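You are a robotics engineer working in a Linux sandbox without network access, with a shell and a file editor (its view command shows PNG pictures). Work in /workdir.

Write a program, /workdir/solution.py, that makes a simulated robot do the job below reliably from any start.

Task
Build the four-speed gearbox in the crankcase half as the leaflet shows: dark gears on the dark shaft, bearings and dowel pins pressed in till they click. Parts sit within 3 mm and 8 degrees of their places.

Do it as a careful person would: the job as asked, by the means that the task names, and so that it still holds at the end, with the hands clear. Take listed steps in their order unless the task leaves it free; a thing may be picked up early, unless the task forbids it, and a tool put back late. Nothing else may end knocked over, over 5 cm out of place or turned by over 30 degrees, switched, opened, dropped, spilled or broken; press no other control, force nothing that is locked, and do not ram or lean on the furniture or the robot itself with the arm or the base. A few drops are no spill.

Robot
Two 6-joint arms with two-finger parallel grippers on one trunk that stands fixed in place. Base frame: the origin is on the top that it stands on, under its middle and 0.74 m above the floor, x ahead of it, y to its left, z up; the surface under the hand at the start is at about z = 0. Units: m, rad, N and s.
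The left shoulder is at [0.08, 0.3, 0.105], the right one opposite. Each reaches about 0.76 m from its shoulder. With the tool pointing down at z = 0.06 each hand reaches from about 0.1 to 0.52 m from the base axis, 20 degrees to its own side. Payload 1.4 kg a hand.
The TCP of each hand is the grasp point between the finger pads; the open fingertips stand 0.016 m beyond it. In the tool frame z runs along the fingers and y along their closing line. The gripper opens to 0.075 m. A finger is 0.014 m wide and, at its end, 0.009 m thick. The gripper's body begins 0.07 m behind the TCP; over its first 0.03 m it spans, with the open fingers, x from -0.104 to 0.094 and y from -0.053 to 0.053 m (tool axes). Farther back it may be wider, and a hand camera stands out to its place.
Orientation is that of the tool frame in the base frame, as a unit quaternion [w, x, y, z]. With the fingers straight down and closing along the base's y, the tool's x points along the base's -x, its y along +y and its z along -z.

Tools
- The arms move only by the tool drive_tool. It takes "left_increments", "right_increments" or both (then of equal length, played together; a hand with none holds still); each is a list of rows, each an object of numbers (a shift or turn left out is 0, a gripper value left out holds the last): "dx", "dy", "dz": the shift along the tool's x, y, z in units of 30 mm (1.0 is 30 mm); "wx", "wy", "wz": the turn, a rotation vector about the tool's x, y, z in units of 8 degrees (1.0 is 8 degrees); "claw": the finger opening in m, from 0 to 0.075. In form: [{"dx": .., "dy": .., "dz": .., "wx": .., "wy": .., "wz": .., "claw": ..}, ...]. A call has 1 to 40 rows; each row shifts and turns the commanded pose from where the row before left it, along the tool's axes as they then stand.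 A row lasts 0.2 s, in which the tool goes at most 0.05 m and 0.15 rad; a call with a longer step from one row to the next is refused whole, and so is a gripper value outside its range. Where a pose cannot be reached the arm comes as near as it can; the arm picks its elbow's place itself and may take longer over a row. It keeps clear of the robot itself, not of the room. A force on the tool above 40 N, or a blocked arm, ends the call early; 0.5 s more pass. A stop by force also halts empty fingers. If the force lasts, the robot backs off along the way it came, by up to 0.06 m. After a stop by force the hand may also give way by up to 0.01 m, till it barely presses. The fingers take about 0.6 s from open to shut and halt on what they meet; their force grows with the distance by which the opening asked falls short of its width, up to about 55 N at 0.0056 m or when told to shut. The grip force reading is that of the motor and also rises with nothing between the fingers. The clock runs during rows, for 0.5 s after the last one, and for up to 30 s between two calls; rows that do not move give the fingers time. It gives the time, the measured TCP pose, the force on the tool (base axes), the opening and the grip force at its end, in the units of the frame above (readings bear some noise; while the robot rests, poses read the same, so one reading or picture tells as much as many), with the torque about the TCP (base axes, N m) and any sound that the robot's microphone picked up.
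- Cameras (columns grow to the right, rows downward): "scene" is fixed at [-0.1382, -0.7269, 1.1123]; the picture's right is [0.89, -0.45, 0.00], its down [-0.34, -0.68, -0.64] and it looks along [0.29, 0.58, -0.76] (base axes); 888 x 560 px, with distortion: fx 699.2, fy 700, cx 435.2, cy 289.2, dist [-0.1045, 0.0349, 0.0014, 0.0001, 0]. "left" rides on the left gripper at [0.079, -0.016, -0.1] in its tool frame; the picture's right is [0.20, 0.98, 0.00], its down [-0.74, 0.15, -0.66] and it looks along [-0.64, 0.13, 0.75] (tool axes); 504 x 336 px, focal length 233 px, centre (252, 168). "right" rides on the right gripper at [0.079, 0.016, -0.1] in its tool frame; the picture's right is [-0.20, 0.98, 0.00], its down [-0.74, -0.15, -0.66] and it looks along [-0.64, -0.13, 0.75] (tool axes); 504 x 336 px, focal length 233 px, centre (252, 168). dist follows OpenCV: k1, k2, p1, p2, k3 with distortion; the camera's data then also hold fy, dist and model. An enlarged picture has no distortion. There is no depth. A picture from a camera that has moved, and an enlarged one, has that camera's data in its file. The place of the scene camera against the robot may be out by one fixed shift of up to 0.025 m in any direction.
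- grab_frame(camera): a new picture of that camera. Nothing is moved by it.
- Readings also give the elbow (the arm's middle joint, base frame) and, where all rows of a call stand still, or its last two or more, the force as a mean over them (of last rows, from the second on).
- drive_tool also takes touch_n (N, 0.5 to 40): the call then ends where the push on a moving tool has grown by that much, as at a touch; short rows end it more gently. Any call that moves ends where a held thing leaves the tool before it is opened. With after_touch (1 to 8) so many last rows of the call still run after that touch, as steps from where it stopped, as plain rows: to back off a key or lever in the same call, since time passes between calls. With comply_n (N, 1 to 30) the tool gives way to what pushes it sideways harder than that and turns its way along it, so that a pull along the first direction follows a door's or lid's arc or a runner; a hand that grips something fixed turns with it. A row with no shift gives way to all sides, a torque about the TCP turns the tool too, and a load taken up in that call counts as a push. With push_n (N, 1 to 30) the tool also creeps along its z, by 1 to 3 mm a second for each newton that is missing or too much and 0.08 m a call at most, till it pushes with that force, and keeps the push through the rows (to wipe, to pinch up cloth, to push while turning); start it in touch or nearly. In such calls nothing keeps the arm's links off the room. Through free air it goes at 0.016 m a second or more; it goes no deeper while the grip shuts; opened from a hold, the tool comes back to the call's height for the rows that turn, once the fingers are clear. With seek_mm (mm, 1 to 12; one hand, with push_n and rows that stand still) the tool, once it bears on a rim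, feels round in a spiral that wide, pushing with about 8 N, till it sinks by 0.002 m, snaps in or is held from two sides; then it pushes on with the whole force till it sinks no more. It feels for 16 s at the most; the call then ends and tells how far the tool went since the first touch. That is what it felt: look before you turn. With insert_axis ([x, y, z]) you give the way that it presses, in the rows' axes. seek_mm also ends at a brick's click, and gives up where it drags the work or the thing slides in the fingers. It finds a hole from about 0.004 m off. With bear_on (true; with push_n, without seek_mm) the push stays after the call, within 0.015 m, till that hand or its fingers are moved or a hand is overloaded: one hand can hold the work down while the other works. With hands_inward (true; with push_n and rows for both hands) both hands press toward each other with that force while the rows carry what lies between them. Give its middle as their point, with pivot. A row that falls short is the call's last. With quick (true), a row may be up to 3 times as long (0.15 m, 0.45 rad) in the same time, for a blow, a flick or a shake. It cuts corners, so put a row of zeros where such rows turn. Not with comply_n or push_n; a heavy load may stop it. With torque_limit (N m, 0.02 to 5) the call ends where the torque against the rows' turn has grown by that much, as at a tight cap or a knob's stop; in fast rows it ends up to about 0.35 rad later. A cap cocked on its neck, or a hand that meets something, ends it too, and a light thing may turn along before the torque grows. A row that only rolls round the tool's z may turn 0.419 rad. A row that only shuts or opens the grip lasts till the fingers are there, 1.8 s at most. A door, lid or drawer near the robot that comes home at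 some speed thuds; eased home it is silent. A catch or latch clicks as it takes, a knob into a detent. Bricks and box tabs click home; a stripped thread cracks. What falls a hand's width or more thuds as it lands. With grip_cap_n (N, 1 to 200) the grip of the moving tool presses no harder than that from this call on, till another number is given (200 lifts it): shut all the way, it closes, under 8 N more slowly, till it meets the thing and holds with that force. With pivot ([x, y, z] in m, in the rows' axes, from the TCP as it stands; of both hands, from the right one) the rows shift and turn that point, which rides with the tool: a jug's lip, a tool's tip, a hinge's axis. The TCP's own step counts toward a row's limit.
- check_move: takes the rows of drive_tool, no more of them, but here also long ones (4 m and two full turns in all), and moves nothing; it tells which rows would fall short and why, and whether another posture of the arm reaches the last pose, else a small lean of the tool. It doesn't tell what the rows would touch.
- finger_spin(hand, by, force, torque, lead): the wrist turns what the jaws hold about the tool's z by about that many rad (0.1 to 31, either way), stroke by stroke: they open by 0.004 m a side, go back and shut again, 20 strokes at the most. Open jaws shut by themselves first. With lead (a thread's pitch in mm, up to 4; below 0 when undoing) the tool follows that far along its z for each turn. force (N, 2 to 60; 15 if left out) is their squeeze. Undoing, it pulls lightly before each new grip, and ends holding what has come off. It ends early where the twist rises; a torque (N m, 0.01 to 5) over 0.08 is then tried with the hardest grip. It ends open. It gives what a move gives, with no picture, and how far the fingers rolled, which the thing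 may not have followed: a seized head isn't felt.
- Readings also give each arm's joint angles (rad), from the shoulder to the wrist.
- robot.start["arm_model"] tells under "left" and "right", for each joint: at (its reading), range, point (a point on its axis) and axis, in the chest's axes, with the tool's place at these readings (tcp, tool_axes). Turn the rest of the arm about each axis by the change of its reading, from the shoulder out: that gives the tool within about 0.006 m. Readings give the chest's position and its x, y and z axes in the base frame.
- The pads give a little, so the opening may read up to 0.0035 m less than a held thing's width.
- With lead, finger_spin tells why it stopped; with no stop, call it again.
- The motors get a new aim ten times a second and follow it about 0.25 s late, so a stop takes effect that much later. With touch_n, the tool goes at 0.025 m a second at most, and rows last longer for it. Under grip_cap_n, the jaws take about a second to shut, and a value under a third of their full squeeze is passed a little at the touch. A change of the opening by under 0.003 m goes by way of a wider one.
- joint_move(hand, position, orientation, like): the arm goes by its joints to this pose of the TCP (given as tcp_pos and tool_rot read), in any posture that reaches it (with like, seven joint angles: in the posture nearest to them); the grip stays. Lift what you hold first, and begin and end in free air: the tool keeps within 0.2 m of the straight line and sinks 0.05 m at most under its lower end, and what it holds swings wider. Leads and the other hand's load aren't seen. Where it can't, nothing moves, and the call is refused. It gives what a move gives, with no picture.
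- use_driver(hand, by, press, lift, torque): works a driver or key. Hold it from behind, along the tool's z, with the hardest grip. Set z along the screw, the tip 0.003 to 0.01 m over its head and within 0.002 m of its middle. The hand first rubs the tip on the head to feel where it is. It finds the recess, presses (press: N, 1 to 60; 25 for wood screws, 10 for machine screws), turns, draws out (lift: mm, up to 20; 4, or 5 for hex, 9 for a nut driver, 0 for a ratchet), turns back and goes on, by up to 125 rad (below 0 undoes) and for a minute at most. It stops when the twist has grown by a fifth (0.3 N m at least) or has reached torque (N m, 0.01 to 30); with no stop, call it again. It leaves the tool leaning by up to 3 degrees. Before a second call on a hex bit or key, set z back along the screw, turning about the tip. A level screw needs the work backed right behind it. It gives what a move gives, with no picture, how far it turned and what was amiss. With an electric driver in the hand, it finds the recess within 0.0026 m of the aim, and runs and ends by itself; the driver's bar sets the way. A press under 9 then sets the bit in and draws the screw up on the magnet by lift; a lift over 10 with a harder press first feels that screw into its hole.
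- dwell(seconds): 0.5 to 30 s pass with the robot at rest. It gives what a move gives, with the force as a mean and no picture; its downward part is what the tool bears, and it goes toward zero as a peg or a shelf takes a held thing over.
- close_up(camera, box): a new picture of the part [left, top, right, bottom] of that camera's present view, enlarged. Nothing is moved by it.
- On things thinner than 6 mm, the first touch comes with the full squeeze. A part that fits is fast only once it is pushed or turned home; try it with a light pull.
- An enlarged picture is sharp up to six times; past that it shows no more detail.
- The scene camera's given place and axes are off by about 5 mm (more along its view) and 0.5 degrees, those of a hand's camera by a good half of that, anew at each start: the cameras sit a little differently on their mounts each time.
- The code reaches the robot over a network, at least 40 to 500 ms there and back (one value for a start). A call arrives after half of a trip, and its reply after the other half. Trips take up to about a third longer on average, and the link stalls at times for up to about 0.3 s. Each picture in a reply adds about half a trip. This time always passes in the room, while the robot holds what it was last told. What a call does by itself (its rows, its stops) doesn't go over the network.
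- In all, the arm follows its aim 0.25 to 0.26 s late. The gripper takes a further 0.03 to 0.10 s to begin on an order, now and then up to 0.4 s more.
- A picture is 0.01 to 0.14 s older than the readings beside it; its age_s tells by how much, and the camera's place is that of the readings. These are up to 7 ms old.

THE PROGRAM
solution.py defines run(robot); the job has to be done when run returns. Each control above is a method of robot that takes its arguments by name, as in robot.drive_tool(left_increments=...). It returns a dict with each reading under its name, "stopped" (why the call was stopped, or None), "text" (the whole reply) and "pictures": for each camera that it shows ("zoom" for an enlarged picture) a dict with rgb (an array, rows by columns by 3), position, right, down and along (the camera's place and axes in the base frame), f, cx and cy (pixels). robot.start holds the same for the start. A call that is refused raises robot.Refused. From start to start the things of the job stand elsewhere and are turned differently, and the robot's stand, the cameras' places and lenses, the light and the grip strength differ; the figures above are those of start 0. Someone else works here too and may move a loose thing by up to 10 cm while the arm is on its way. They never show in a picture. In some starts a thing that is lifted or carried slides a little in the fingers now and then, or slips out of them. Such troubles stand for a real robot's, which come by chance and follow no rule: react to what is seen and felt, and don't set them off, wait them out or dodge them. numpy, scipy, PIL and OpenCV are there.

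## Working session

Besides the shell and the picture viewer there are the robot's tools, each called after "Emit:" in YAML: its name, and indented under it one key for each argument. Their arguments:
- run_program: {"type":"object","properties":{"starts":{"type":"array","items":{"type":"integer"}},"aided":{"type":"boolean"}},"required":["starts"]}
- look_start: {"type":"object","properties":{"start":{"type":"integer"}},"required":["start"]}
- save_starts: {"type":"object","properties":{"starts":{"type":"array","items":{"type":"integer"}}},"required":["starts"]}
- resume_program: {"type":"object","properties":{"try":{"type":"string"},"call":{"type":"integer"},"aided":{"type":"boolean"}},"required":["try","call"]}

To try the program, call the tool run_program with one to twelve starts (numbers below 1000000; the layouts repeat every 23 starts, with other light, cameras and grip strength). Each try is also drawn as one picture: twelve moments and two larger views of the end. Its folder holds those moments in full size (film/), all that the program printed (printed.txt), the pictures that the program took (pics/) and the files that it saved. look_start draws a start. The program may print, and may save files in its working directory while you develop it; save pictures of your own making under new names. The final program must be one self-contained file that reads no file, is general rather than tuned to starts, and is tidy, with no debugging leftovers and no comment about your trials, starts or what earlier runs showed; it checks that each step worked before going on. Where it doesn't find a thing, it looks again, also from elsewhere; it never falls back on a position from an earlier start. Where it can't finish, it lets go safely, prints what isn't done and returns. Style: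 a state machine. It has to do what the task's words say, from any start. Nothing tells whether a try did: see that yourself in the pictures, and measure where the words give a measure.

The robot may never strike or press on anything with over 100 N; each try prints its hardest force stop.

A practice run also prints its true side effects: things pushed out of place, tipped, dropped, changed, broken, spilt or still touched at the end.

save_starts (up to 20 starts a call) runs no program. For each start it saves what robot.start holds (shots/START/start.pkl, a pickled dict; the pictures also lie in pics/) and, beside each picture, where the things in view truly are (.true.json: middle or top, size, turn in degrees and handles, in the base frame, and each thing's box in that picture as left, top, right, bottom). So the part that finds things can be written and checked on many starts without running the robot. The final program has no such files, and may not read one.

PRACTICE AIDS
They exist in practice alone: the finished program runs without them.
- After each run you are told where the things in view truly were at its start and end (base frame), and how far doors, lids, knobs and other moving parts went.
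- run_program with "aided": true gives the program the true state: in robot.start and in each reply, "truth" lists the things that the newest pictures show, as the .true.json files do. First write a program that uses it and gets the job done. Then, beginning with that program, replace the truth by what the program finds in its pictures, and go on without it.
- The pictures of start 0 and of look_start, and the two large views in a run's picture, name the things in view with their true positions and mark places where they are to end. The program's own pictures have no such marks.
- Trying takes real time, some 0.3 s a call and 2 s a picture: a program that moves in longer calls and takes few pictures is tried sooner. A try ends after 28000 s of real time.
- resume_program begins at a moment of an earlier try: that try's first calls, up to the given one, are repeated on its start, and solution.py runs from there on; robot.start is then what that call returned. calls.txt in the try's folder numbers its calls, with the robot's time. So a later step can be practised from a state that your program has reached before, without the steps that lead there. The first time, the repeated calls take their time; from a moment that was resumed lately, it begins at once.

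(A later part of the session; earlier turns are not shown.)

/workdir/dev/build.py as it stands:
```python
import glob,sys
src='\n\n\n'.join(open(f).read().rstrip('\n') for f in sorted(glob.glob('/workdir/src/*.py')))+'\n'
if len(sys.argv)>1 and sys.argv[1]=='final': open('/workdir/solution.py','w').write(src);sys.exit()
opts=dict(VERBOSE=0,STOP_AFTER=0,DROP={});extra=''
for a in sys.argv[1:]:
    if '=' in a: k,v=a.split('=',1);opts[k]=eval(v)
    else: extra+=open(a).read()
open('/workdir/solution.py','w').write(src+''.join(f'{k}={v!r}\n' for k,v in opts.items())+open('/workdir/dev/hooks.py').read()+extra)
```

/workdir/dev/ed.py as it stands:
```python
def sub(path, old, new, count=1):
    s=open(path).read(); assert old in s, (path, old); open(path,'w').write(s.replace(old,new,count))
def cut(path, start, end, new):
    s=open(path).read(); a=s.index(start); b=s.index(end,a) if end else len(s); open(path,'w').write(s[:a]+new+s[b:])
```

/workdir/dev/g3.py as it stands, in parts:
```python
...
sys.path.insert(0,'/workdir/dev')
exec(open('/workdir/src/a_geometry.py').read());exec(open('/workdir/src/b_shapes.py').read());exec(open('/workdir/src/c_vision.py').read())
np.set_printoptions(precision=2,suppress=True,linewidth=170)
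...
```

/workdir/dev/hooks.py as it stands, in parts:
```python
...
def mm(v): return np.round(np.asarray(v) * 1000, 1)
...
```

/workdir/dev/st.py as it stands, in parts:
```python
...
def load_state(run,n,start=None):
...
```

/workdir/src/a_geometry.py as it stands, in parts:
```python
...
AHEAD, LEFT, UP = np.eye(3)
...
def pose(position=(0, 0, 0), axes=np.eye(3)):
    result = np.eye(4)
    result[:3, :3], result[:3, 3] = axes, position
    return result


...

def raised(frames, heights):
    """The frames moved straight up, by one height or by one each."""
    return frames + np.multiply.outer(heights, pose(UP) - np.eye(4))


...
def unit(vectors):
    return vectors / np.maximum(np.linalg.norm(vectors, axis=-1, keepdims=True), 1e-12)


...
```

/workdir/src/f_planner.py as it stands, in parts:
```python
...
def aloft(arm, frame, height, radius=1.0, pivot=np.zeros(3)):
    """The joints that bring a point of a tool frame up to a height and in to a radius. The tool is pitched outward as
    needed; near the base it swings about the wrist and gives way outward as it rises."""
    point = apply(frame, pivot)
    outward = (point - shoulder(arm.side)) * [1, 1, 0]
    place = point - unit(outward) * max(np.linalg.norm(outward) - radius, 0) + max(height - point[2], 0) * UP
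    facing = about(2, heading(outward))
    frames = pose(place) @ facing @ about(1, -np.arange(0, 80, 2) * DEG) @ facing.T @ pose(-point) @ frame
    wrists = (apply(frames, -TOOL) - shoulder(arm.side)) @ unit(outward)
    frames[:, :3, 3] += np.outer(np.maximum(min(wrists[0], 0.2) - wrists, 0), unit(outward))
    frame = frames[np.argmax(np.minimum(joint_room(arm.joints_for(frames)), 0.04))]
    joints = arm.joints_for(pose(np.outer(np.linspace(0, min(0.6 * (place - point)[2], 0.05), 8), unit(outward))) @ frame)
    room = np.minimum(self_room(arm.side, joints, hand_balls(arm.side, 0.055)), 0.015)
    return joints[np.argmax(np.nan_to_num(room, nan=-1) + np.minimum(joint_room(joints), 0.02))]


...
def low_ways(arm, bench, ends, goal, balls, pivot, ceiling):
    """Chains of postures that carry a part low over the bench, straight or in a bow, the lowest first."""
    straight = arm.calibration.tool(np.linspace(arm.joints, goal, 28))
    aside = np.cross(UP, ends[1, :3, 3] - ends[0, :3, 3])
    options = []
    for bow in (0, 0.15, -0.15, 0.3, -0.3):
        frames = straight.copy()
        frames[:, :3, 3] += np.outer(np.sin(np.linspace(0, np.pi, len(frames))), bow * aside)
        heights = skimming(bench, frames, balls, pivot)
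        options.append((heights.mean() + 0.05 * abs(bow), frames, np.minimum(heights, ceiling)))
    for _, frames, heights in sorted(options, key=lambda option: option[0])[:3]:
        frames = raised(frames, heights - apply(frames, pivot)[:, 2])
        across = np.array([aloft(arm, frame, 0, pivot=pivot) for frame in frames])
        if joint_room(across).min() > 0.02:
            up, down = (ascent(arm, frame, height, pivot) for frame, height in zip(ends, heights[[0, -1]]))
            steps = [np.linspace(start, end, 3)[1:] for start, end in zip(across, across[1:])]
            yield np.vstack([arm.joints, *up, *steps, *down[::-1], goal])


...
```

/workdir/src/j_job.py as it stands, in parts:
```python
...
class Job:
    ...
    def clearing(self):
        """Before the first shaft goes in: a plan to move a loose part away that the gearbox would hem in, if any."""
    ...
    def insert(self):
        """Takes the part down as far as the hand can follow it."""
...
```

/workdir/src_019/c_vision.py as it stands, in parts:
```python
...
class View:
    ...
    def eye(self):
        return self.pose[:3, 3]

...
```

```bash
cd /workdir; cat src/e_arm.py
```

```text
# ---------------------------------------------------------------- the robot

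DOWN = about(1, np.pi)
JOINT_LOW = np.array([-2.583, -1.535, 0.035, -1.535, 0.035, -2.059])
JOINT_HIGH = np.array([3.019, 2.059, 3.054, 1.535, 3.106, 2.059])
UPPER_ARM, FOREARM, WRIST, TOOL = 0.264, np.array([0.245, 0, 0.06]), 0.074, np.array([0.044, 0, 0.1662])
WIDEST = 0.075
TIP_BACK, TIP_FRONT, TIP = -6.5 * MM, 5.3 * MM, 16.7 * MM


def shoulder(side):
    return np.array([0.06, 0.3 * side, 0.105])


def links(side, joints):
    """The frames of the upper arm, the forearm, the wrist and the tool."""
    q = np.moveaxis(joints, -1, 0)
    upper = pose(shoulder(side)) @ about(2, -side * q[0]) @ pose([0.02, 0, 0]) @ about(1, q[1])
    fore = upper @ pose(UPPER_ARM * UP) @ about(1, q[2] - np.pi / 2)
    wrist = fore @ pose(FOREARM) @ about(1, q[3] - np.pi / 2) @ pose(-WRIST * UP)
    return upper, fore, wrist, wrist @ about(0, side * (q[4] - np.pi / 2)) @ about(2, side * q[5]) @ DOWN @ pose(TOOL)


def solve(side, frames):
    """The joint angles for these tool frames; not a number where they are out of reach."""
    x, y, z = np.moveaxis(apply(frames, -TOOL) - shoulder(side), -1, 0)
    yaw = np.arctan2(y, x)
    hand = about(2, -yaw) @ frames @ DOWN
    pitch = np.arctan2(hand[..., 0, 2], hand[..., 2, 2])
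    out, up, reach = np.hypot(x, y) - 0.02 + WRIST * np.sin(pitch), z + WRIST * np.cos(pitch), np.linalg.norm(FOREARM)
    cosine = (out ** 2 + up ** 2 - UPPER_ARM ** 2 - reach ** 2) / (2 * UPPER_ARM * reach)
    bend = np.arccos(np.where(np.abs(cosine) <= 1, cosine, np.nan))
    lift = np.arctan2(out, up) - np.arctan2(reach * np.sin(bend), UPPER_ARM + reach * cosine)
    elbow = bend + np.arctan2(FOREARM[2], FOREARM[0])
    return np.stack([-side * yaw, lift, elbow, pitch + np.pi - lift - elbow,
                     np.pi / 2 - side * np.arcsin(np.clip(hand[..., 1, 2], -1, 1)),
                     side * np.arctan2(hand[..., 1, 0], hand[..., 1, 1])], -1)


def joint_room(joints):
    """How far a posture is from the nearest joint limit or from the stretched elbow."""
    room = np.minimum(joints - JOINT_LOW, JOINT_HIGH - joints).min(-1)
    return np.nan_to_num(np.minimum(room, 0.5 * (joints[..., 2] - 0.45)), nan=-1.0)


class Fingers:
    """The two fingers as the hand camera sees them, in the tool frame."""
    SECTIONS = [(15.3, -5.5, 3.3), (-12, -31, 8), (-45, -75, 22), (-61, -95, 25)]
    middle = np.zeros(3)
    grain, teeth = 0.5 * MM, 0

    def __init__(self, opening):
        self.half = opening / 2 / MM
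        self.pieces = [Convex([(x, side * (self.half + y), z) for z, back, thick in pair
                               for x in (back, 5) for y in (0, thick)])
                       for side in (-1, 1) for pair in zip(self.SECTIONS, self.SECTIONS[1:])]

    def edges(self, eye):
        curves = []
        for side in (-1, 1):
            lines = [[(4.7, 3.3, 13.8), (4.7, 8.0, -12), (4.7, 22.1, -45.2)], [(5, 1, 15.3), (5, 2.4, 15.3)]]
            if side * eye[1] < (self.half - 2) * MM:
                lines += [[(3.5, 0, 14.5), (-4.5, 0, 14.5)], [(-9.9, 0, 11.8), (-42, 1.4, -25.2)]]
            if abs(eye[1] - side * self.half * MM) > 2 * MM:
                lines.append([(4.7, 0, 13.8), (4.7, 2.3, -35.2)])
            curves += [polyline((np.array(line) + [0, self.half, 0]) * [MM, side * MM, MM], 1.2 * MM) for line in lines]
        return joined(curves)

    def hides(self, points, eye, margin):
        return np.any([piece.hides(points, eye, margin) for piece in self.pieces], 0)


class Calibration:
    """Learns from things seen with the hand camera how far the arm truly is from its readings.

    Its values are the joints' offsets and gains, the wrist's sag, the stand's pose and a local rest at the tool."""
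    REST = np.array([0, 0.4, 1.3, 1.4, np.pi / 2, 0])
    LOCAL = np.r_[[1.0 * MM] * 3, [0.3 * DEG] * 3]
    SPREAD = np.r_[np.array([0.6, 0.5, 0.5, 2.5, 1.8, 2.5] + [0.5] * 6 + [1.0]) * DEG,
                   np.array([18, 18, 4]) * MM, np.array([0.4, 0.7, 0.4]) * DEG, LOCAL]

    def __init__(self, side):
        self.side, self.values, self.covariance = side, np.zeros(len(self.SPREAD)), np.diag(self.SPREAD ** 2)
        self.learnt_at = None

    def offsets(self, joints, values):
        offsets = values[:6] + values[6:12] * np.sin(joints - self.REST)
        offsets[..., 3] += values[12] * np.sin(joints[..., 1:4].sum(-1))
        return offsets

    def stand(self, values):
        return nudged(pose(shoulder(self.side)), values[13:19]) @ pose(-shoulder(self.side))

    def tool(self, joints, values=None):
        joints, values = np.asarray(joints), self.values if values is None else values
        return nudged(self.stand(values) @ links(self.side, joints + self.offsets(joints, values))[-1], values[19:])

    def joints(self, frames):
        local = nudged(np.eye(4), self.values[19:])
        true = solve(self.side, inverse(self.stand(self.values)) @ frames @ inverse(local))
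        return true - self.offsets(true - self.offsets(true, self.values), self.values)

    def learn(self, joints, seen, expected, noise):
        """A Kalman update: the thing with this pose in the tool frame stands at expected."""
        def miss(values):
            return twist_between(expected, self.tool(joints, values) @ seen)
        if self.learnt_at is not None:
            kept = np.r_[np.ones(19), np.full(6, 0.95 * np.exp(-np.linalg.norm(joints - self.learnt_at) / 0.25))]
            self.values = self.values * kept
            self.covariance = self.covariance * np.outer(kept, kept) + np.diag((1 - kept ** 2) * self.SPREAD ** 2)
        values = self.values
        for _ in range(2):
            slope = np.stack([(miss(values + 1e-6 * step) - miss(values)) / 1e-6 for step in np.eye(len(values))], 1)
            surprise = miss(values) + slope @ (self.values - values)
            total = slope @ self.covariance @ slope.T + noise
            excess = max(0.0, surprise @ np.linalg.solve(total, surprise) / 12 - 1)
            covariance = self.covariance + np.diag(np.r_[np.zeros(19), excess * self.LOCAL ** 2])
            gain = covariance @ slope.T @ np.linalg.inv(slope @ covariance @ slope.T + noise)
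            values = self.values - gain @ surprise
        self.values, self.covariance, self.learnt_at = values, covariance - gain @ slope @ covariance, joints


class Interrupted(Exception):
    """A move ended early."""


def row(twist):
    return dict(zip(("dx", "dy", "dz", "wx", "wy", "wz"), map(float, twist / np.repeat([0.03, 8 * DEG], 3))))


class Arm:
    """One arm with its gripper and camera. Frames are in the bench frame, as calibrated so far.

    A joint moves only once its aim leads it by more than a dead band, whose middle and width are learnt on the way;
    at the shoulder both grow with the arm's reach."""
    STIFFNESS = np.array([80, 80, 80, 40, 15, 15.0])
    LEVERS = np.array([0.4, 0.35, 0.35, 0.24, 0.17, 0.05])
    PROBES = 1e-6 * np.vstack([np.zeros(6), np.eye(6)])
    SHOULDER, FINE = 1, [1, 3, 4]

    def __init__(self, robot, name):
        self.robot, self.name, self.side = robot, name, 1 if name == "left" else -1
        self.calibration = Calibration(self.side)
        self.clicked = self.popped = False
        self.load, self.friction = 0.0, 2.5
        self.note(robot.start)
        self.commanded = self.reading
        self.sag, self.band = np.array([0, -4, -3, 0, 0, 0]) * 1e-3, np.array([5, 19, 15, 14, 11, 10]) * 1e-3
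        self.lens = View(robot.start["pictures"][name])
        self.stated_mount = inverse(self.commanded) @ self.lens.pose
        self.mount = self.stated_mount

    def note(self, reply):
        w, x, y, z = reply[self.name + "_tool_rot"]
        tool = pose(reply[self.name + "_tcp_pos"], Rotation.from_quat([x, y, z, w]).as_matrix())
        self.posture = list(map(float, reply[self.name + "_joint angles"]))
        self.joints = np.nanmean([solve(self.side, tool), np.delete(self.posture, 2)], 0)
        self.opening = reply[self.name + "_gripper_width"]
        self.force = np.array(reply.get(self.name + "_mean force") or reply[self.name + "_wrist_force"])
        heard = str(reply.get("heard"))
        self.clicked = self.clicked or "snap" in heard or "click" in heard
        self.popped = self.popped or "pop" in heard

    @property
    def reading(self):
        return links(self.side, self.joints)[-1]

    @property
    def tool(self):
        return self.calibration.tool(self.joints)

    @property
    def aim(self):
        return solve(self.side, self.commanded)

    @property
    def foot(self):
        return self.calibration.stand(self.calibration.values) @ pose(shoulder(self.side))

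    def joints_for(self, frames):
        return self.calibration.joints(frames)

    def slopes(self, point):
        """How a point of the tool moves with each joint."""
        places = apply(self.calibration.tool(self.joints + self.PROBES), point)
        return (places[1:] - places[0]) / 1e-6

    def strain(self, joints):
        """By how much each joint's sag and dead band are scaled in a posture."""
        reach = np.linalg.norm((links(self.side, joints)[2][:3, 3] - shoulder(self.side))[:2])
        return np.where(np.arange(6) == self.SHOULDER, max(reach / 0.33, 0.45), 1.0)

    def balanced(self, joints):
        """The aim that holds a posture against sag and load, in the middle of the dead bands."""
        heights = links(self.side, joints + self.PROBES)[-1][:, 2, 3]
        return joints + self.sag * self.strain(joints) + self.load * (heights[1:] - heights[0]) / 1e-6 / self.STIFFNESS

    def anchor(self):
        """Makes the present pose the commanded one, which the robot changes untold where it stops or falls short."""
        reading = self.reading
        x, y, z, w = Rotation.from_matrix(reading[:3, :3]).as_quat().tolist()
        with suppress(self.robot.Refused):
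            self.note(self.robot.joint_move(hand=self.name, position=reading[:3, 3].tolist(), orientation=[w, x, y, z],
                                            like=self.posture))
            self.commanded = reading

    def reaches(self, frame):
        """Asks the robot whether it would go straight to a frame."""
        twist = twist_between(self.commanded, links(self.side, self.joints_for(frame))[-1])
        return "fall short" not in self.robot.check_move(**{self.name + "_increments": [row(twist)]})["text"]

    def send(self, rows):
        reply = self.robot.drive_tool(**{self.name + "_increments": rows})
        self.note(reply)
        if reply["stopped"]:
            self.commanded = self.reading
            raise Interrupted(reply["stopped"])

    def command(self, aims, opening=None, rest=1):
        """Takes the commanded pose through these joint postures, in steps as fine as the robot takes them."""
        rows, commanded = [], self.commanded
        for end in links(self.side, np.array(aims))[-1]:
            twist = twist_between(commanded, end)
            count = int(max(np.linalg.norm(twist[:3]) / 0.049, np.linalg.norm(twist[3:]) / 0.148)) + 1
            for station in between(commanded, end, np.arange(1, count + 1) / count):
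                step = twist_between(commanded, station).round(4)
                commanded = nudged(commanded, step)
                rows.append((row(step), commanded))
        rows += [({}, commanded) for _ in range(rest)]
        if opening is not None:
            rows[0][0]["claw"] = float(min(opening, WIDEST))
        for first in range(0, len(rows), 40):
            batch = rows[first:first + 40]
            try:
                self.send([increments for increments, _ in batch])
            except self.robot.Refused as refusal:
                raise Interrupted(str(refusal)) from refusal
            self.commanded = batch[-1][1]

    def follow(self, path, opening=None, rest=1, free=True, leading=None):
        """Drives through postures, leading each joint by its dead band; free tells that nothing should be touched."""
        start = last = self.joints
        if leading is None:
            leading = np.clip((self.aim - self.balanced(start)) / (self.band * self.strain(start)), -1, 1)
        aims, turn = [], start
        for joints in path:
            turn = np.where((joints - last) * (last - turn) < 0, last, turn)
            leading = np.clip(leading + (joints - last) * self.LEVERS / (0.3 * MM), -1, 1)
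            aims.append(self.balanced(joints) + self.band * self.strain(joints) * leading)
            last = joints
        self.command(aims, opening, rest)
        if self_room(self.side, np.array(aims), hand_balls(self.side, self.opening)).min() < 4 * MM:
            self.anchor()
        if free:
            self.check_free(last)
            surprise = np.clip((last - self.joints) / self.strain(last), -0.008, 0.008) * (np.abs(leading) == 1)
            telling = ((self.joints - turn) * leading > 0.004) | (surprise * leading > 0.003)
            self.sag = np.clip(self.sag + 0.25 * surprise * telling, -0.025, 0.025)
            self.band = np.clip(self.band + 0.12 * surprise * leading * telling, 0.002, 0.035)

    def check_free(self, goal):
        """Makes sure that the tool has reached a posture and feels no more than the usual friction."""
        force, limit = np.linalg.norm(self.force), 5 + 3.5 * self.friction
        self.friction += 0.1 * (min(force, limit) - self.friction)
        if force > limit or np.linalg.norm((links(self.side, goal)[-1] - self.reading)[:3, 3]) > 0.025:
            raise Interrupted("something holds the hand back")

    def line(self, goal, stride=0.01, **options):
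        """Moves the tool straight to a frame."""
        twist = twist_between(self.tool, goal)
        count = int(max(np.linalg.norm(twist[:3]), 0.2 * np.linalg.norm(twist[3:])) / stride) + 1
        path = self.joints_for(between(self.tool, goal, np.arange(1, count + 1) / count))
        if np.isnan(path).any() or joint_room(path[-1]) < -0.1:
            raise Interrupted("out of reach")
        self.follow(np.clip(path, JOINT_LOW + 0.02, JOINT_HIGH - 0.02), **options)

    def nudge(self, change, rows=1, free=True):
        """Turns some joints, while friction holds the others still."""
        self.follow(self.joints + np.outer(np.arange(1, rows + 1) / rows, change), free=free, leading=np.sign(change))

    def fine_change(self, point, target):
        """The turns of shoulder and wrist that bring a point of the tool to a target, and how far each moves it."""
        slopes, change = self.slopes(point), np.zeros(6)
        change[self.FINE] = np.linalg.solve(slopes[self.FINE].T, target - apply(self.tool, point))
        return change, np.abs(change) * np.linalg.norm(slopes, axis=1)

    def centre(self, point, target, height, tolerance, tries=7, free=True):
        """Brings a point of the tool to a height over a target, so that the shoulder alone would take it there."""
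        for _ in range(tries):
            change, ways = self.fine_change(point, target)
            lift = self.slopes(point)[self.SHOULDER, 2]
            change[self.SHOULDER] += height / lift
            ways[self.SHOULDER] = abs(change[self.SHOULDER] * lift)
            amiss = ways > np.where(np.arange(6) == self.SHOULDER, tolerance[1], tolerance[0])
            if not amiss.any():
                return True
            self.nudge(change * amiss, free=free)
        return False

    def lower(self, point, height, free=False):
        """Takes a point of the tool down or up to a height with the shoulder alone, which keeps it over its place."""
        way = height - apply(self.tool, point)[2]
        change = np.eye(6)[self.SHOULDER] * way / self.slopes(point)[self.SHOULDER, 2]
        self.nudge(change, int(abs(way) / (2.5 * MM)) + 1, free)

    def bear(self, newtons):
        """Stretches the soft joints so that the fingertips press straight down with this force."""
        change = self.slopes(TIP * UP) @ (self.force - newtons * UP) / self.STIFFNESS
        self.command(self.aim + np.outer([0.33, 0.67, 1], change))

    def ease(self):
        """Takes back what the arm presses with."""
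        for _ in range(3):
            self.command([self.balanced(self.joints)], rest=0)
            if np.linalg.norm(self.force) < 6:
                break

    def press(self):
        """Presses down ever harder till something clicks; tells whether it did."""
        for newtons in (10, 16, 22, 27):
            if not self.clicked:
                self.bear(newtons)
        self.ease()
        return self.clicked

    def grip(self, opening):
        self.send([{"claw": float(min(opening, WIDEST))}])

    def look(self, points=None):
        """A picture from the resting hand's camera, enlarged round these points if they are given."""
        for _ in range(2):
            self.lens.pose = self.tool @ self.mount
            view = take_picture(self.robot, self.name, self.lens, points)
            drift = twist_between(self.reading @ self.stated_mount, view.pose)
            if np.linalg.norm(drift[:3]) < 1.8 * MM:
                break
            self.send([{}])
        self.stated_mount = nudged(self.stated_mount, 0.2 * np.clip(drift, -1.8 * MM, 1.8 * MM))
        self.joints = solve(self.side, view.pose @ inverse(self.stated_mount))
        view.pose, view.blockers = self.tool @ self.mount, [(Fingers(self.opening), self.tool)]
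        return view

    def find_fingers(self):
        """Measures where the camera truly sits from the outline of the fingers."""
        for view in (self.lens, self.look()):
            view.pose, view.blockers = self.mount, []
            fit = locate(view, Fingers(self.opening), np.eye(4), [4 * MM] * 3 + [0.3 * DEG] * 3, 8 * MM)
            if fit.quality > 0.55:
                self.mount = inverse(fit.frame) @ self.mount
                return

    def learn(self, view, fit, expected, doubt):
        """Improves the calibration by a fit of a thing known to be at expected, give or take doubt along and about
        the bench's axes. The view and the fit move along."""
        before, axes = self.tool, np.kron(np.eye(2), expected[:3, :3])
        noise = np.linalg.inv(fit.information + np.diag([1e3] * 3 + [1.0] * 3)) + axes.T @ np.diag(np.square(doubt)) @ axes
        self.calibration.learn(self.joints, inverse(before) @ fit.frame, expected, noise)
        change = self.tool @ inverse(before)
        fit.frame = change @ fit.frame
        view.pose, view.blockers[0] = change @ view.pose, (Fingers(self.opening), self.tool)


def take_picture(robot, camera, whole, points):
    """The camera's picture, enlarged as far as these points allow; whole is a full view from the same place."""
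    if points is not None:
        pixels = np.clip(whole.project(np.asarray(points)), 0, whole.size)
        low, high = pixels.min(0), pixels.max(0)
        share = max(((high - low) / whole.size).max(), 1 / 6)
        if share < 0.9:
            corner = np.clip((low + high - share * whole.size) / 2, 0, (1 - share) * whole.size)
            box = [int(round(value)) for value in (*corner, *(corner + share * whole.size))]
            return View(robot.close_up(camera=camera, box=box)["pictures"]["zoom"])
    return View(robot.grab_frame(camera=camera)["pictures"][camera])
```

```bash
cd /workdir; python3 - <<'E'
import sys;sys.path.insert(0,'dev')
from ed import *
sub('src/a_geometry.py','''def raised(frames, heights):
    """The frames moved straight up, by one height or by one each."""
    return frames + np.multiply.outer(heights, pose(UP) - np.eye(4))
''','''def shifted(frames, direction, ways):
    """The frames moved along a direction, by one way or by one each."""
    return frames + np.multiply.outer(ways, pose(direction) - np.eye(4))


def raised(frames, heights):
    return shifted(frames, UP, heights)
''')
sub('src/f_planner.py','''    frames[:, :3, 3] += np.outer(np.maximum(min(wrists[0], 0.2) - wrists, 0), unit(outward))
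''','''    frames = shifted(frames, unit(outward), np.maximum(min(wrists[0], 0.2) - wrists, 0))
''')
sub('src/f_planner.py','''pose(np.outer(np.linspace(0, min(0.6 * (place - point)[2], 0.05), 8), unit(outward))) @ frame)''','''shifted(frame, unit(outward), np.linspace(0, min(0.6 * (place - point)[2], 0.05), 8)))''')
sub('src/f_planner.py','''        frames = straight.copy()
        frames[:, :3, 3] += np.outer(np.sin(np.linspace(0, np.pi, len(frames))), bow * aside)
''','''        frames = shifted(straight, bow * aside, np.sin(np.linspace(0, np.pi, len(straight))))
''')
E
python3 dev/build.py; cat dev/mock.py | head -120; (timeout 500 python3 dev/mock.py 22 > /tmp/m22.out 2>&1 &  timeout 500 python3 dev/mock.py 5 > /tmp/m5.out 2>&1; wait); tail -5 /tmp/m22.out /tmp/m5.out | cut -c1-200
```

```text
"""Offline logic test: perfect arm, perfect vision."""
import os,sys,glob,json,pickle
i=int(sys.argv[1]);os.makedirs(f'/tmp/mock{i}',exist_ok=True);os.chdir(f'/tmp/mock{i}')
for _f in sorted(glob.glob('/workdir/src/*.py')): exec(compile(open(_f).read(),_f,'exec'))
start=pickle.load(open(f'/workdir/shots/{i}/start.pkl','rb'));cases=pickle.load(open('/workdir/dev/cases.pkl','rb'))
def _fit(v,shape,frame,*a,**k): return Fit(frame.copy(),.9,400,np.diag([1e8]*3+[1e5]*3))
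locate=refine=_fit
def slide(v,s,f,*a,**k): return [(1,f)]
VERBOSE=0;STOP_AFTER=0;DROP={}
exec(compile(open('/workdir/dev/hooks.py').read(),'hooks','exec'))
def overlay(*a): pass
things={}
for f in glob.glob(f'/workdir/shots/{i}/pics/*.true.json'):
    for t in json.load(open(f))['things']: things[t['name'],tuple(t['centre'])]=t
for f in glob.glob(f'/workdir/runs/005_start{i}/known.json'):
    for t in json.load(open(f)): things[t['name'],tuple(t['centre'])]=t
P=[Part(TRUE.get(t['name'],t['name']),pose([*t['centre'][:2],t['foot_top_z'][0]]),100,10 if 'main' in t['name'] else 50) for t in things.values() if TRUE.get(t['name'],t['name']) in KINDS]
rng=np.random.default_rng(i);C=pose([*cases[i][:2,3],0]) if i<12 else pose([.36,-.398 if i==18 else -.298 if 12<i<17 else .102,0])
for t in things.values():
    if t['tilt']>45 and t['name'] in KINDS:
        p=next(p for p in P if p.name==t['name']);f=about(2,np.radians(t['yaw']+float(sys.argv[2]) if len(sys.argv)>2 else t['yaw']))@p.kind.lying
        p.frame=pose((t['centre']-apply(f,p.shape.middle))*[1,1,0])@f
for n in KINDS:
    while sum(p.name==n for p in P)<sum(s.kind==n for s in leaflet_steps()):
        x=np.array([rng.uniform(.12,C[0,3]+.13),C[1,3]+rng.uniform(-.4,.4)])
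        if min(np.linalg.norm(p.place[:2]-x) for p in P)>.06 and abs(x-C[:2,3]).max()>.14 and np.hypot(x[0]-.06,abs(x[1])-.3)>.13 and abs(x-[C[0,3]+.08,C[1,3]-.28]).max()>.13: P.append(Part(n,pose([*x,0]),100))
def fc(s): s.bench.case=C;return True
def fk(s): s.bench.card=C@pose([.162 if i==2 else .185,.05*(i==2),0]);return True
Lookout.find_case=fc;Lookout.find_card=fk;detect=lambda l,v,g,b,names,k,lost,h:[p for p in P if p.name in names];rivals=lambda *a:[]
DB=np.array([5,19,15,14,11,10])*1e-3
class Robot:
    class Refused(Exception): pass
    def __init__(s):
        s.start=start;s.t=0;s.T={};s.w={h:.075 for h in('left','right')};s.mount={};s.q={}
        for h in s.w:
            w,x,y,z=start[h+'_tool_rot'];s.T[h]=pose(start[h+'_tcp_pos'],Rotation.from_quat([x,y,z,w]).as_matrix());s.mount[h]=inverse(s.T[h])@View(start['pictures'][h]).pose
            s.q[h]=solve(1 if h=='left' else -1,s.T[h])
    def real(s,h): return links(1 if h=='left' else -1,s.q[h])[-1]
    def drive_tool(s,**k):
        for h in s.w:
            rows=k.get(h+'_increments',[]);assert len(rows)<=40
            for r in rows:
                t=np.array([r.get(a,0) for a in("dx","dy","dz","wx","wy","wz")])*np.repeat([.03,8*DEG],3)
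                assert np.linalg.norm(t[:3])<=.05 and np.linalg.norm(t[3:])<=.15
                s.T[h]=nudged(s.T[h],t);s.t+=.2;q=solve(1 if h=='left' else -1,s.T[h])
                if joint_room(q)<-.03: L('  MOCK limit',q)
                s.q[h]=np.clip(s.q[h],q-DB,q+DB)
                if 'claw' in r:
                    j=_now['job'];s.w[h]=max(r['claw'],j.plan.part.kind.width if len(rows)==1 and j.plan else 0)
                    s.z=1
        s.t+=.5;rep=dict(**({'heard':'snap'} if len(rows)==4 or len(k.get('left_increments',[]))==4 else {}),time_s=s.t,stopped=None,text='',pictures={})
        for h in s.w:
            T=s.real(h);x,y,z,w=Rotation.from_matrix(T[:3,:3]).as_quat()
            rep.update({h+'_tcp_pos':T[:3,3],h+'_tool_rot':[w,x,y,z],h+'_gripper_width':s.w[h],h+'_wrist_force':[0,0,0],h+'_wrist_torque':[0,0,0],h+'_grasp_force':0,h+'_joint angles':np.insert(s.q[h],2,0)})
        return rep
    def check_move(s,**k): return dict(text='every row')
    def joint_move(s,hand,position,orientation,like): s.T[hand]=s.real(hand);return s.drive_tool(left_increments=[{}])
    def grab_frame(s,camera,box=None):
        p=dict(start['pictures'][camera]);s.t+=.4
        if camera!='scene':
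            T=s.real(camera)@s.mount[camera];p.update(position=T[:3,3],right=T[:3,0],down=T[:3,1],along=T[:3,2])
        return dict(pictures={camera:p,'zoom':p},stopped=None)
    close_up=grab_frame
run(Robot())tail: option used in invalid context -- 5
```

```bash
cd /workdir; for i in 22 5; do tail -n 4 /tmp/m$i.out | cut -c1-200; grep -n "plan\|EXC\|MOCK\|REACH" /tmp/mock$i/log.txt | cut -c1-150; done
```

```text
left 0 t 704.8000000000131 real 175
11:  14   24.5   plan left  cost 8.0 tilt 10.0 spin 0.0 from [427. 275.] 
50:  48   62.9   plan left  cost 8.2 tilt 10.0 spin -60.0 from [ 255.5 -138.6] 
92:  92  117.2   plan right  cost 4.7 tilt 30.0 spin 48.0 from [484. -71.] 
126: 124  151.1   plan right  cost 2.7 tilt 25.0 spin 24.0 from [ 483. -126.] 
158: 150  186.2   plan left  cost 8.0 tilt 15.0 spin 36.0 from [283. 464.] 
195: 177  224.6   plan right  cost 1.2 tilt 20.0 spin -24.0 from [ 245. -299.] 
227: 211  266.7   plan left  cost 7.4 tilt 15.0 spin 12.0 from [384. 388.] 
262: 236  298.1   plan left  cost 9.0 tilt -5.0 spin 0.0 from [152. 227.] 
297: 262  332.2   plan left  cost 5.9 tilt 15.0 spin 0.0 from [353. 298.] 
332: 287  364.8   plan left  cost 7.1 tilt 20.0 spin 0.0 from [257. 107.] 
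368: 313  399.1   plan left  cost 4.9 tilt 10.0 spin 12.0 from [468. 418.] 
403: 342  435.1   plan left  cost 6.0 tilt 10.0 spin 24.0 from [252. 307.] 
438: 367  467.7   plan left  cost 6.6 tilt 15.0 spin -96.0 from [258. -43.] 
473: 393  495.4   plan left  cost 8.8 tilt 20.0 spin 0.0 from [514.  56.] 
509: 425  532.9   plan left  cost 6.9 tilt 10.0 spin -24.0 from [ 161. -102.] 
545: 450  567.7   plan right  cost 11.0 tilt 30.0 spin -180.0 from [  67. -137.] 
581: 476  609.8   plan left  cost 2.2 tilt 5.0 spin -48.0 from [187.  50.] 
614: 500  637.9   plan left  cost 9.1 tilt 15.0 spin -36.0 from [139.  146.3] 
647: 525  665.5   plan left  cost 9.3 tilt 10.0 spin 60.0 from [200.1 339.6] 
left 0 t 753.2000000000204 real 212
11:  14   24.3   plan left  cost 8.8 tilt 5.0 spin -48.0 from [139.6   6.9] 
53:  52   74.0   plan right  cost 11.1 tilt -5.0 spin -24.0 from [ 172. -254.] 
94:  96  129.7   plan right  cost 4.4 tilt 30.0 spin 60.0 from [462. -58.] 
127: 128  165.6   plan right  cost 2.5 tilt 25.0 spin 24.0 from [ 462. -113.] 
159: 153  199.6   plan left  cost 8.9 tilt 15.0 spin -72.0 from [125.  83.] 
196: 180  238.2   plan right  cost 1.1 tilt 20.0 spin 36.0 from [ 253. -145.] 
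228: 205  271.0   plan left  cost 7.5 tilt 15.0 spin 0.0 from [425. 276.] 
262: 231  302.7   plan left  cost 7.8 tilt 15.0 spin 0.0 from [357. 317.] 
299: 257  337.2   plan left  cost 5.9 tilt 15.0 spin 36.0 from [286. 433.] 
334: 282  372.4   plan left  cost 5.4 tilt 10.0 spin 24.0 from [464. 359.] 
370: 308  408.1   plan left  cost 9.8 tilt 34.0 spin -72.0 from [ 268.7 -263.5] 
404: 340  446.8   plan left  cost 6.0 tilt 10.0 spin -84.0 from [224. 120.] 
440: 365  474.4   plan left  cost 6.5 tilt 15.0 spin -72.0 from [313. -52.] 
476: 390  507.0   plan right  cost 9.0 tilt 25.0 spin -48.0 from [ 498. -294.] 
511: 416  544.3   plan left  cost 6.5 tilt 10.0 spin -120.0 from [256.  -4.] 
547: 440  572.6   plan left  cost 7.1 tilt 15.0 spin -84.0 from [ 200. -181.] 
583: 464  606.3   plan right relay [180.   70.2   0. ] True cost 6.1 tilt 25.0 spin 36.0 from [ 553. -156.] 
598: 484  639.4   plan left  cost 2.1 tilt 5.0 spin -48.0 from [180.2  72.3] 
631: 508  667.5   plan left  cost 8.9 tilt 15.0 spin 84.0 from [137.8 499.6] 
664: 534  702.2   plan right  cost 9.4 tilt 20.0 spin 24.0 from [ 350. -177.] 
```

```bash
cd /workdir; python3 - <<'E'
import sys;sys.path.insert(0,'dev')
from ed import *
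sub('dev/mock.py','''def fc(s)''','''if os.environ.get('PUT'):
    n,x,y=os.environ['PUT'].split(',');next(p for p in P if p.name==n).frame=pose([float(x),float(y),0])
def fc(s)''')
E
grep -h "CHOOSE\|plan" runs/020_start28/log.txt | tail -6 | cut -c1-150; grep -m1 -A1 "case \[" runs/020_start28/log.txt | cut -c1-900
(PUT="dowel pin,0.464,0.074" timeout 500 python3 dev/mock.py 22 > /tmp/m22.out 2>&1 & </dev/null; cd dev; python3 - <<'E'
from st import *
for r in ('020_start19','020_start22'):
    job=load_state(r,2);job.tries=1;t=time.time();p=job.clearing();print(r,p.hand.name,p.part.name,mm(p.part.place),mm(p.stop.place),p.cost,time.time()-t)
E
wait); tail -n 3 /tmp/m22.out;  grep -n "plan\|EXC\|MOCK\|REACH" /tmp/mock22/log.txt | cut -c1-150 | sed -n '3,5p;19,30p'
```

```text
 435  980.1 CHOOSE ('blue dark gear', 'main')
 435  980.1   plan left  cost 17.5 tilt -34.0 spin 48.0 from [136.9 381.7] 
 445 1007.9 CHOOSE ('blue dark gear', 'main')
 445 1007.9   plan left  cost 17.5 tilt -34.0 spin -12.0 from [137.6 381.4] 
 452 1034.8 CHOOSE ('blue dark gear', 'main')
 452 1034.8   plan left relay [228. -85.   0.] True cost 24.6 tilt -28.0 spin 24.0 from [137.6 381.4] 
   5   10.6   case [376. 105.   0.] card [565.2 101.7   0. ] missing ['bearing', 'main shaft', 'counter shaft', 'kick shaft', 'white bright gear', 'red bright gear', 'red dark gear', 'yellow bright gear', 'yellow dark gear', 'blue bright gear', 'blue dark gear', 'spacer ring', 'bronze bush', 'shift drum', 'dowel pin']
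   5   10.6    
020_start19 left dowel pin [467.  161.4   0. ] [ 276.  -111.6    0. ] 12.899750077556298 22.341745615005493
020_start22 left dowel pin [459.7  79.4   0. ] [340. -67.   0.] 12.185430526194166 21.143275260925293
left 0 t 734.0000000000168 real 189
89:  87  106.4   plan left relay [244.  24.   0.] True cost 12.5 tilt 5.0 spin 0.0 from [464.  74.] 
108: 114  144.1   plan right  cost 4.7 tilt 30.0 spin 48.0 from [484. -71.] 
142: 146  178.0   plan right  cost 2.7 tilt 25.0 spin 24.0 from [ 483. -126.] 
630: 521  664.3   plan left  cost 9.0 tilt 15.0 spin -60.0 from [244.   23.9] 
663: 546  693.1   plan left  cost 9.3 tilt 10.0 spin 60.0 from [200.1 339.6] 
```

```bash
cd /workdir; (PUT="blue dark gear,0.137,0.381" timeout 500 python3 dev/mock.py 5 > /tmp/m5.out 2>&1 &  timeout 500 python3 dev/mock.py 19 > /tmp/m19.out 2>&1; wait);for i in 5 19; do tail -n 4 /tmp/m$i.out | cut -c1-200; grep -n "plan\|EXC\|MOCK\|REACH" /tmp/mock$i/log.txt | grep -v "cost [1-8]\.[0-9] " | cut -c1-150; done
```

```text
left 0 t 754.4000000000204 real 203
53:  52   74.0   plan right  cost 11.1 tilt -5.0 spin -24.0 from [ 172. -254.] 
478: 382  503.0   plan right  cost 9.0 tilt 25.0 spin -48.0 from [ 498. -294.] 
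666: 532  703.6   plan right  cost 9.4 tilt 20.0 spin 24.0 from [ 350. -177.] 
left 0 t 709.8000000000114 real 160
192: 180  240.1   plan left  cost 0.9 tilt 15.0 spin 36.0 from [275.5 442.7] 
259: 230  304.5   plan left  cost 11.0 tilt 30.0 spin -84.0 from [ 221.3 -250. ] 
471: 391  514.2   plan left  cost 10.9 tilt -10.0 spin 24.0 from [ 124. -168.] 
609: 501  638.4   plan left  cost 9.0 tilt 15.0 spin 24.0 from [234.9 276.5] 
642: 527  669.1   plan right  cost 9.5 tilt 20.0 spin 12.0 from [ 408. -288.] 
```

```bash
cd /workdir; python3 dev/build.py; grep -n "^DROP\|^VERBOSE\|^STOP_AFTER" solution.py; rm -rf src_022; cp -r src src_022; cp solution.py /tmp/solution_022.py; python3 -c "import ast;ast.parse(open('solution.py').read())"
```

```text
2591:VERBOSE=0
2592:STOP_AFTER=0
2593:DROP={}
```

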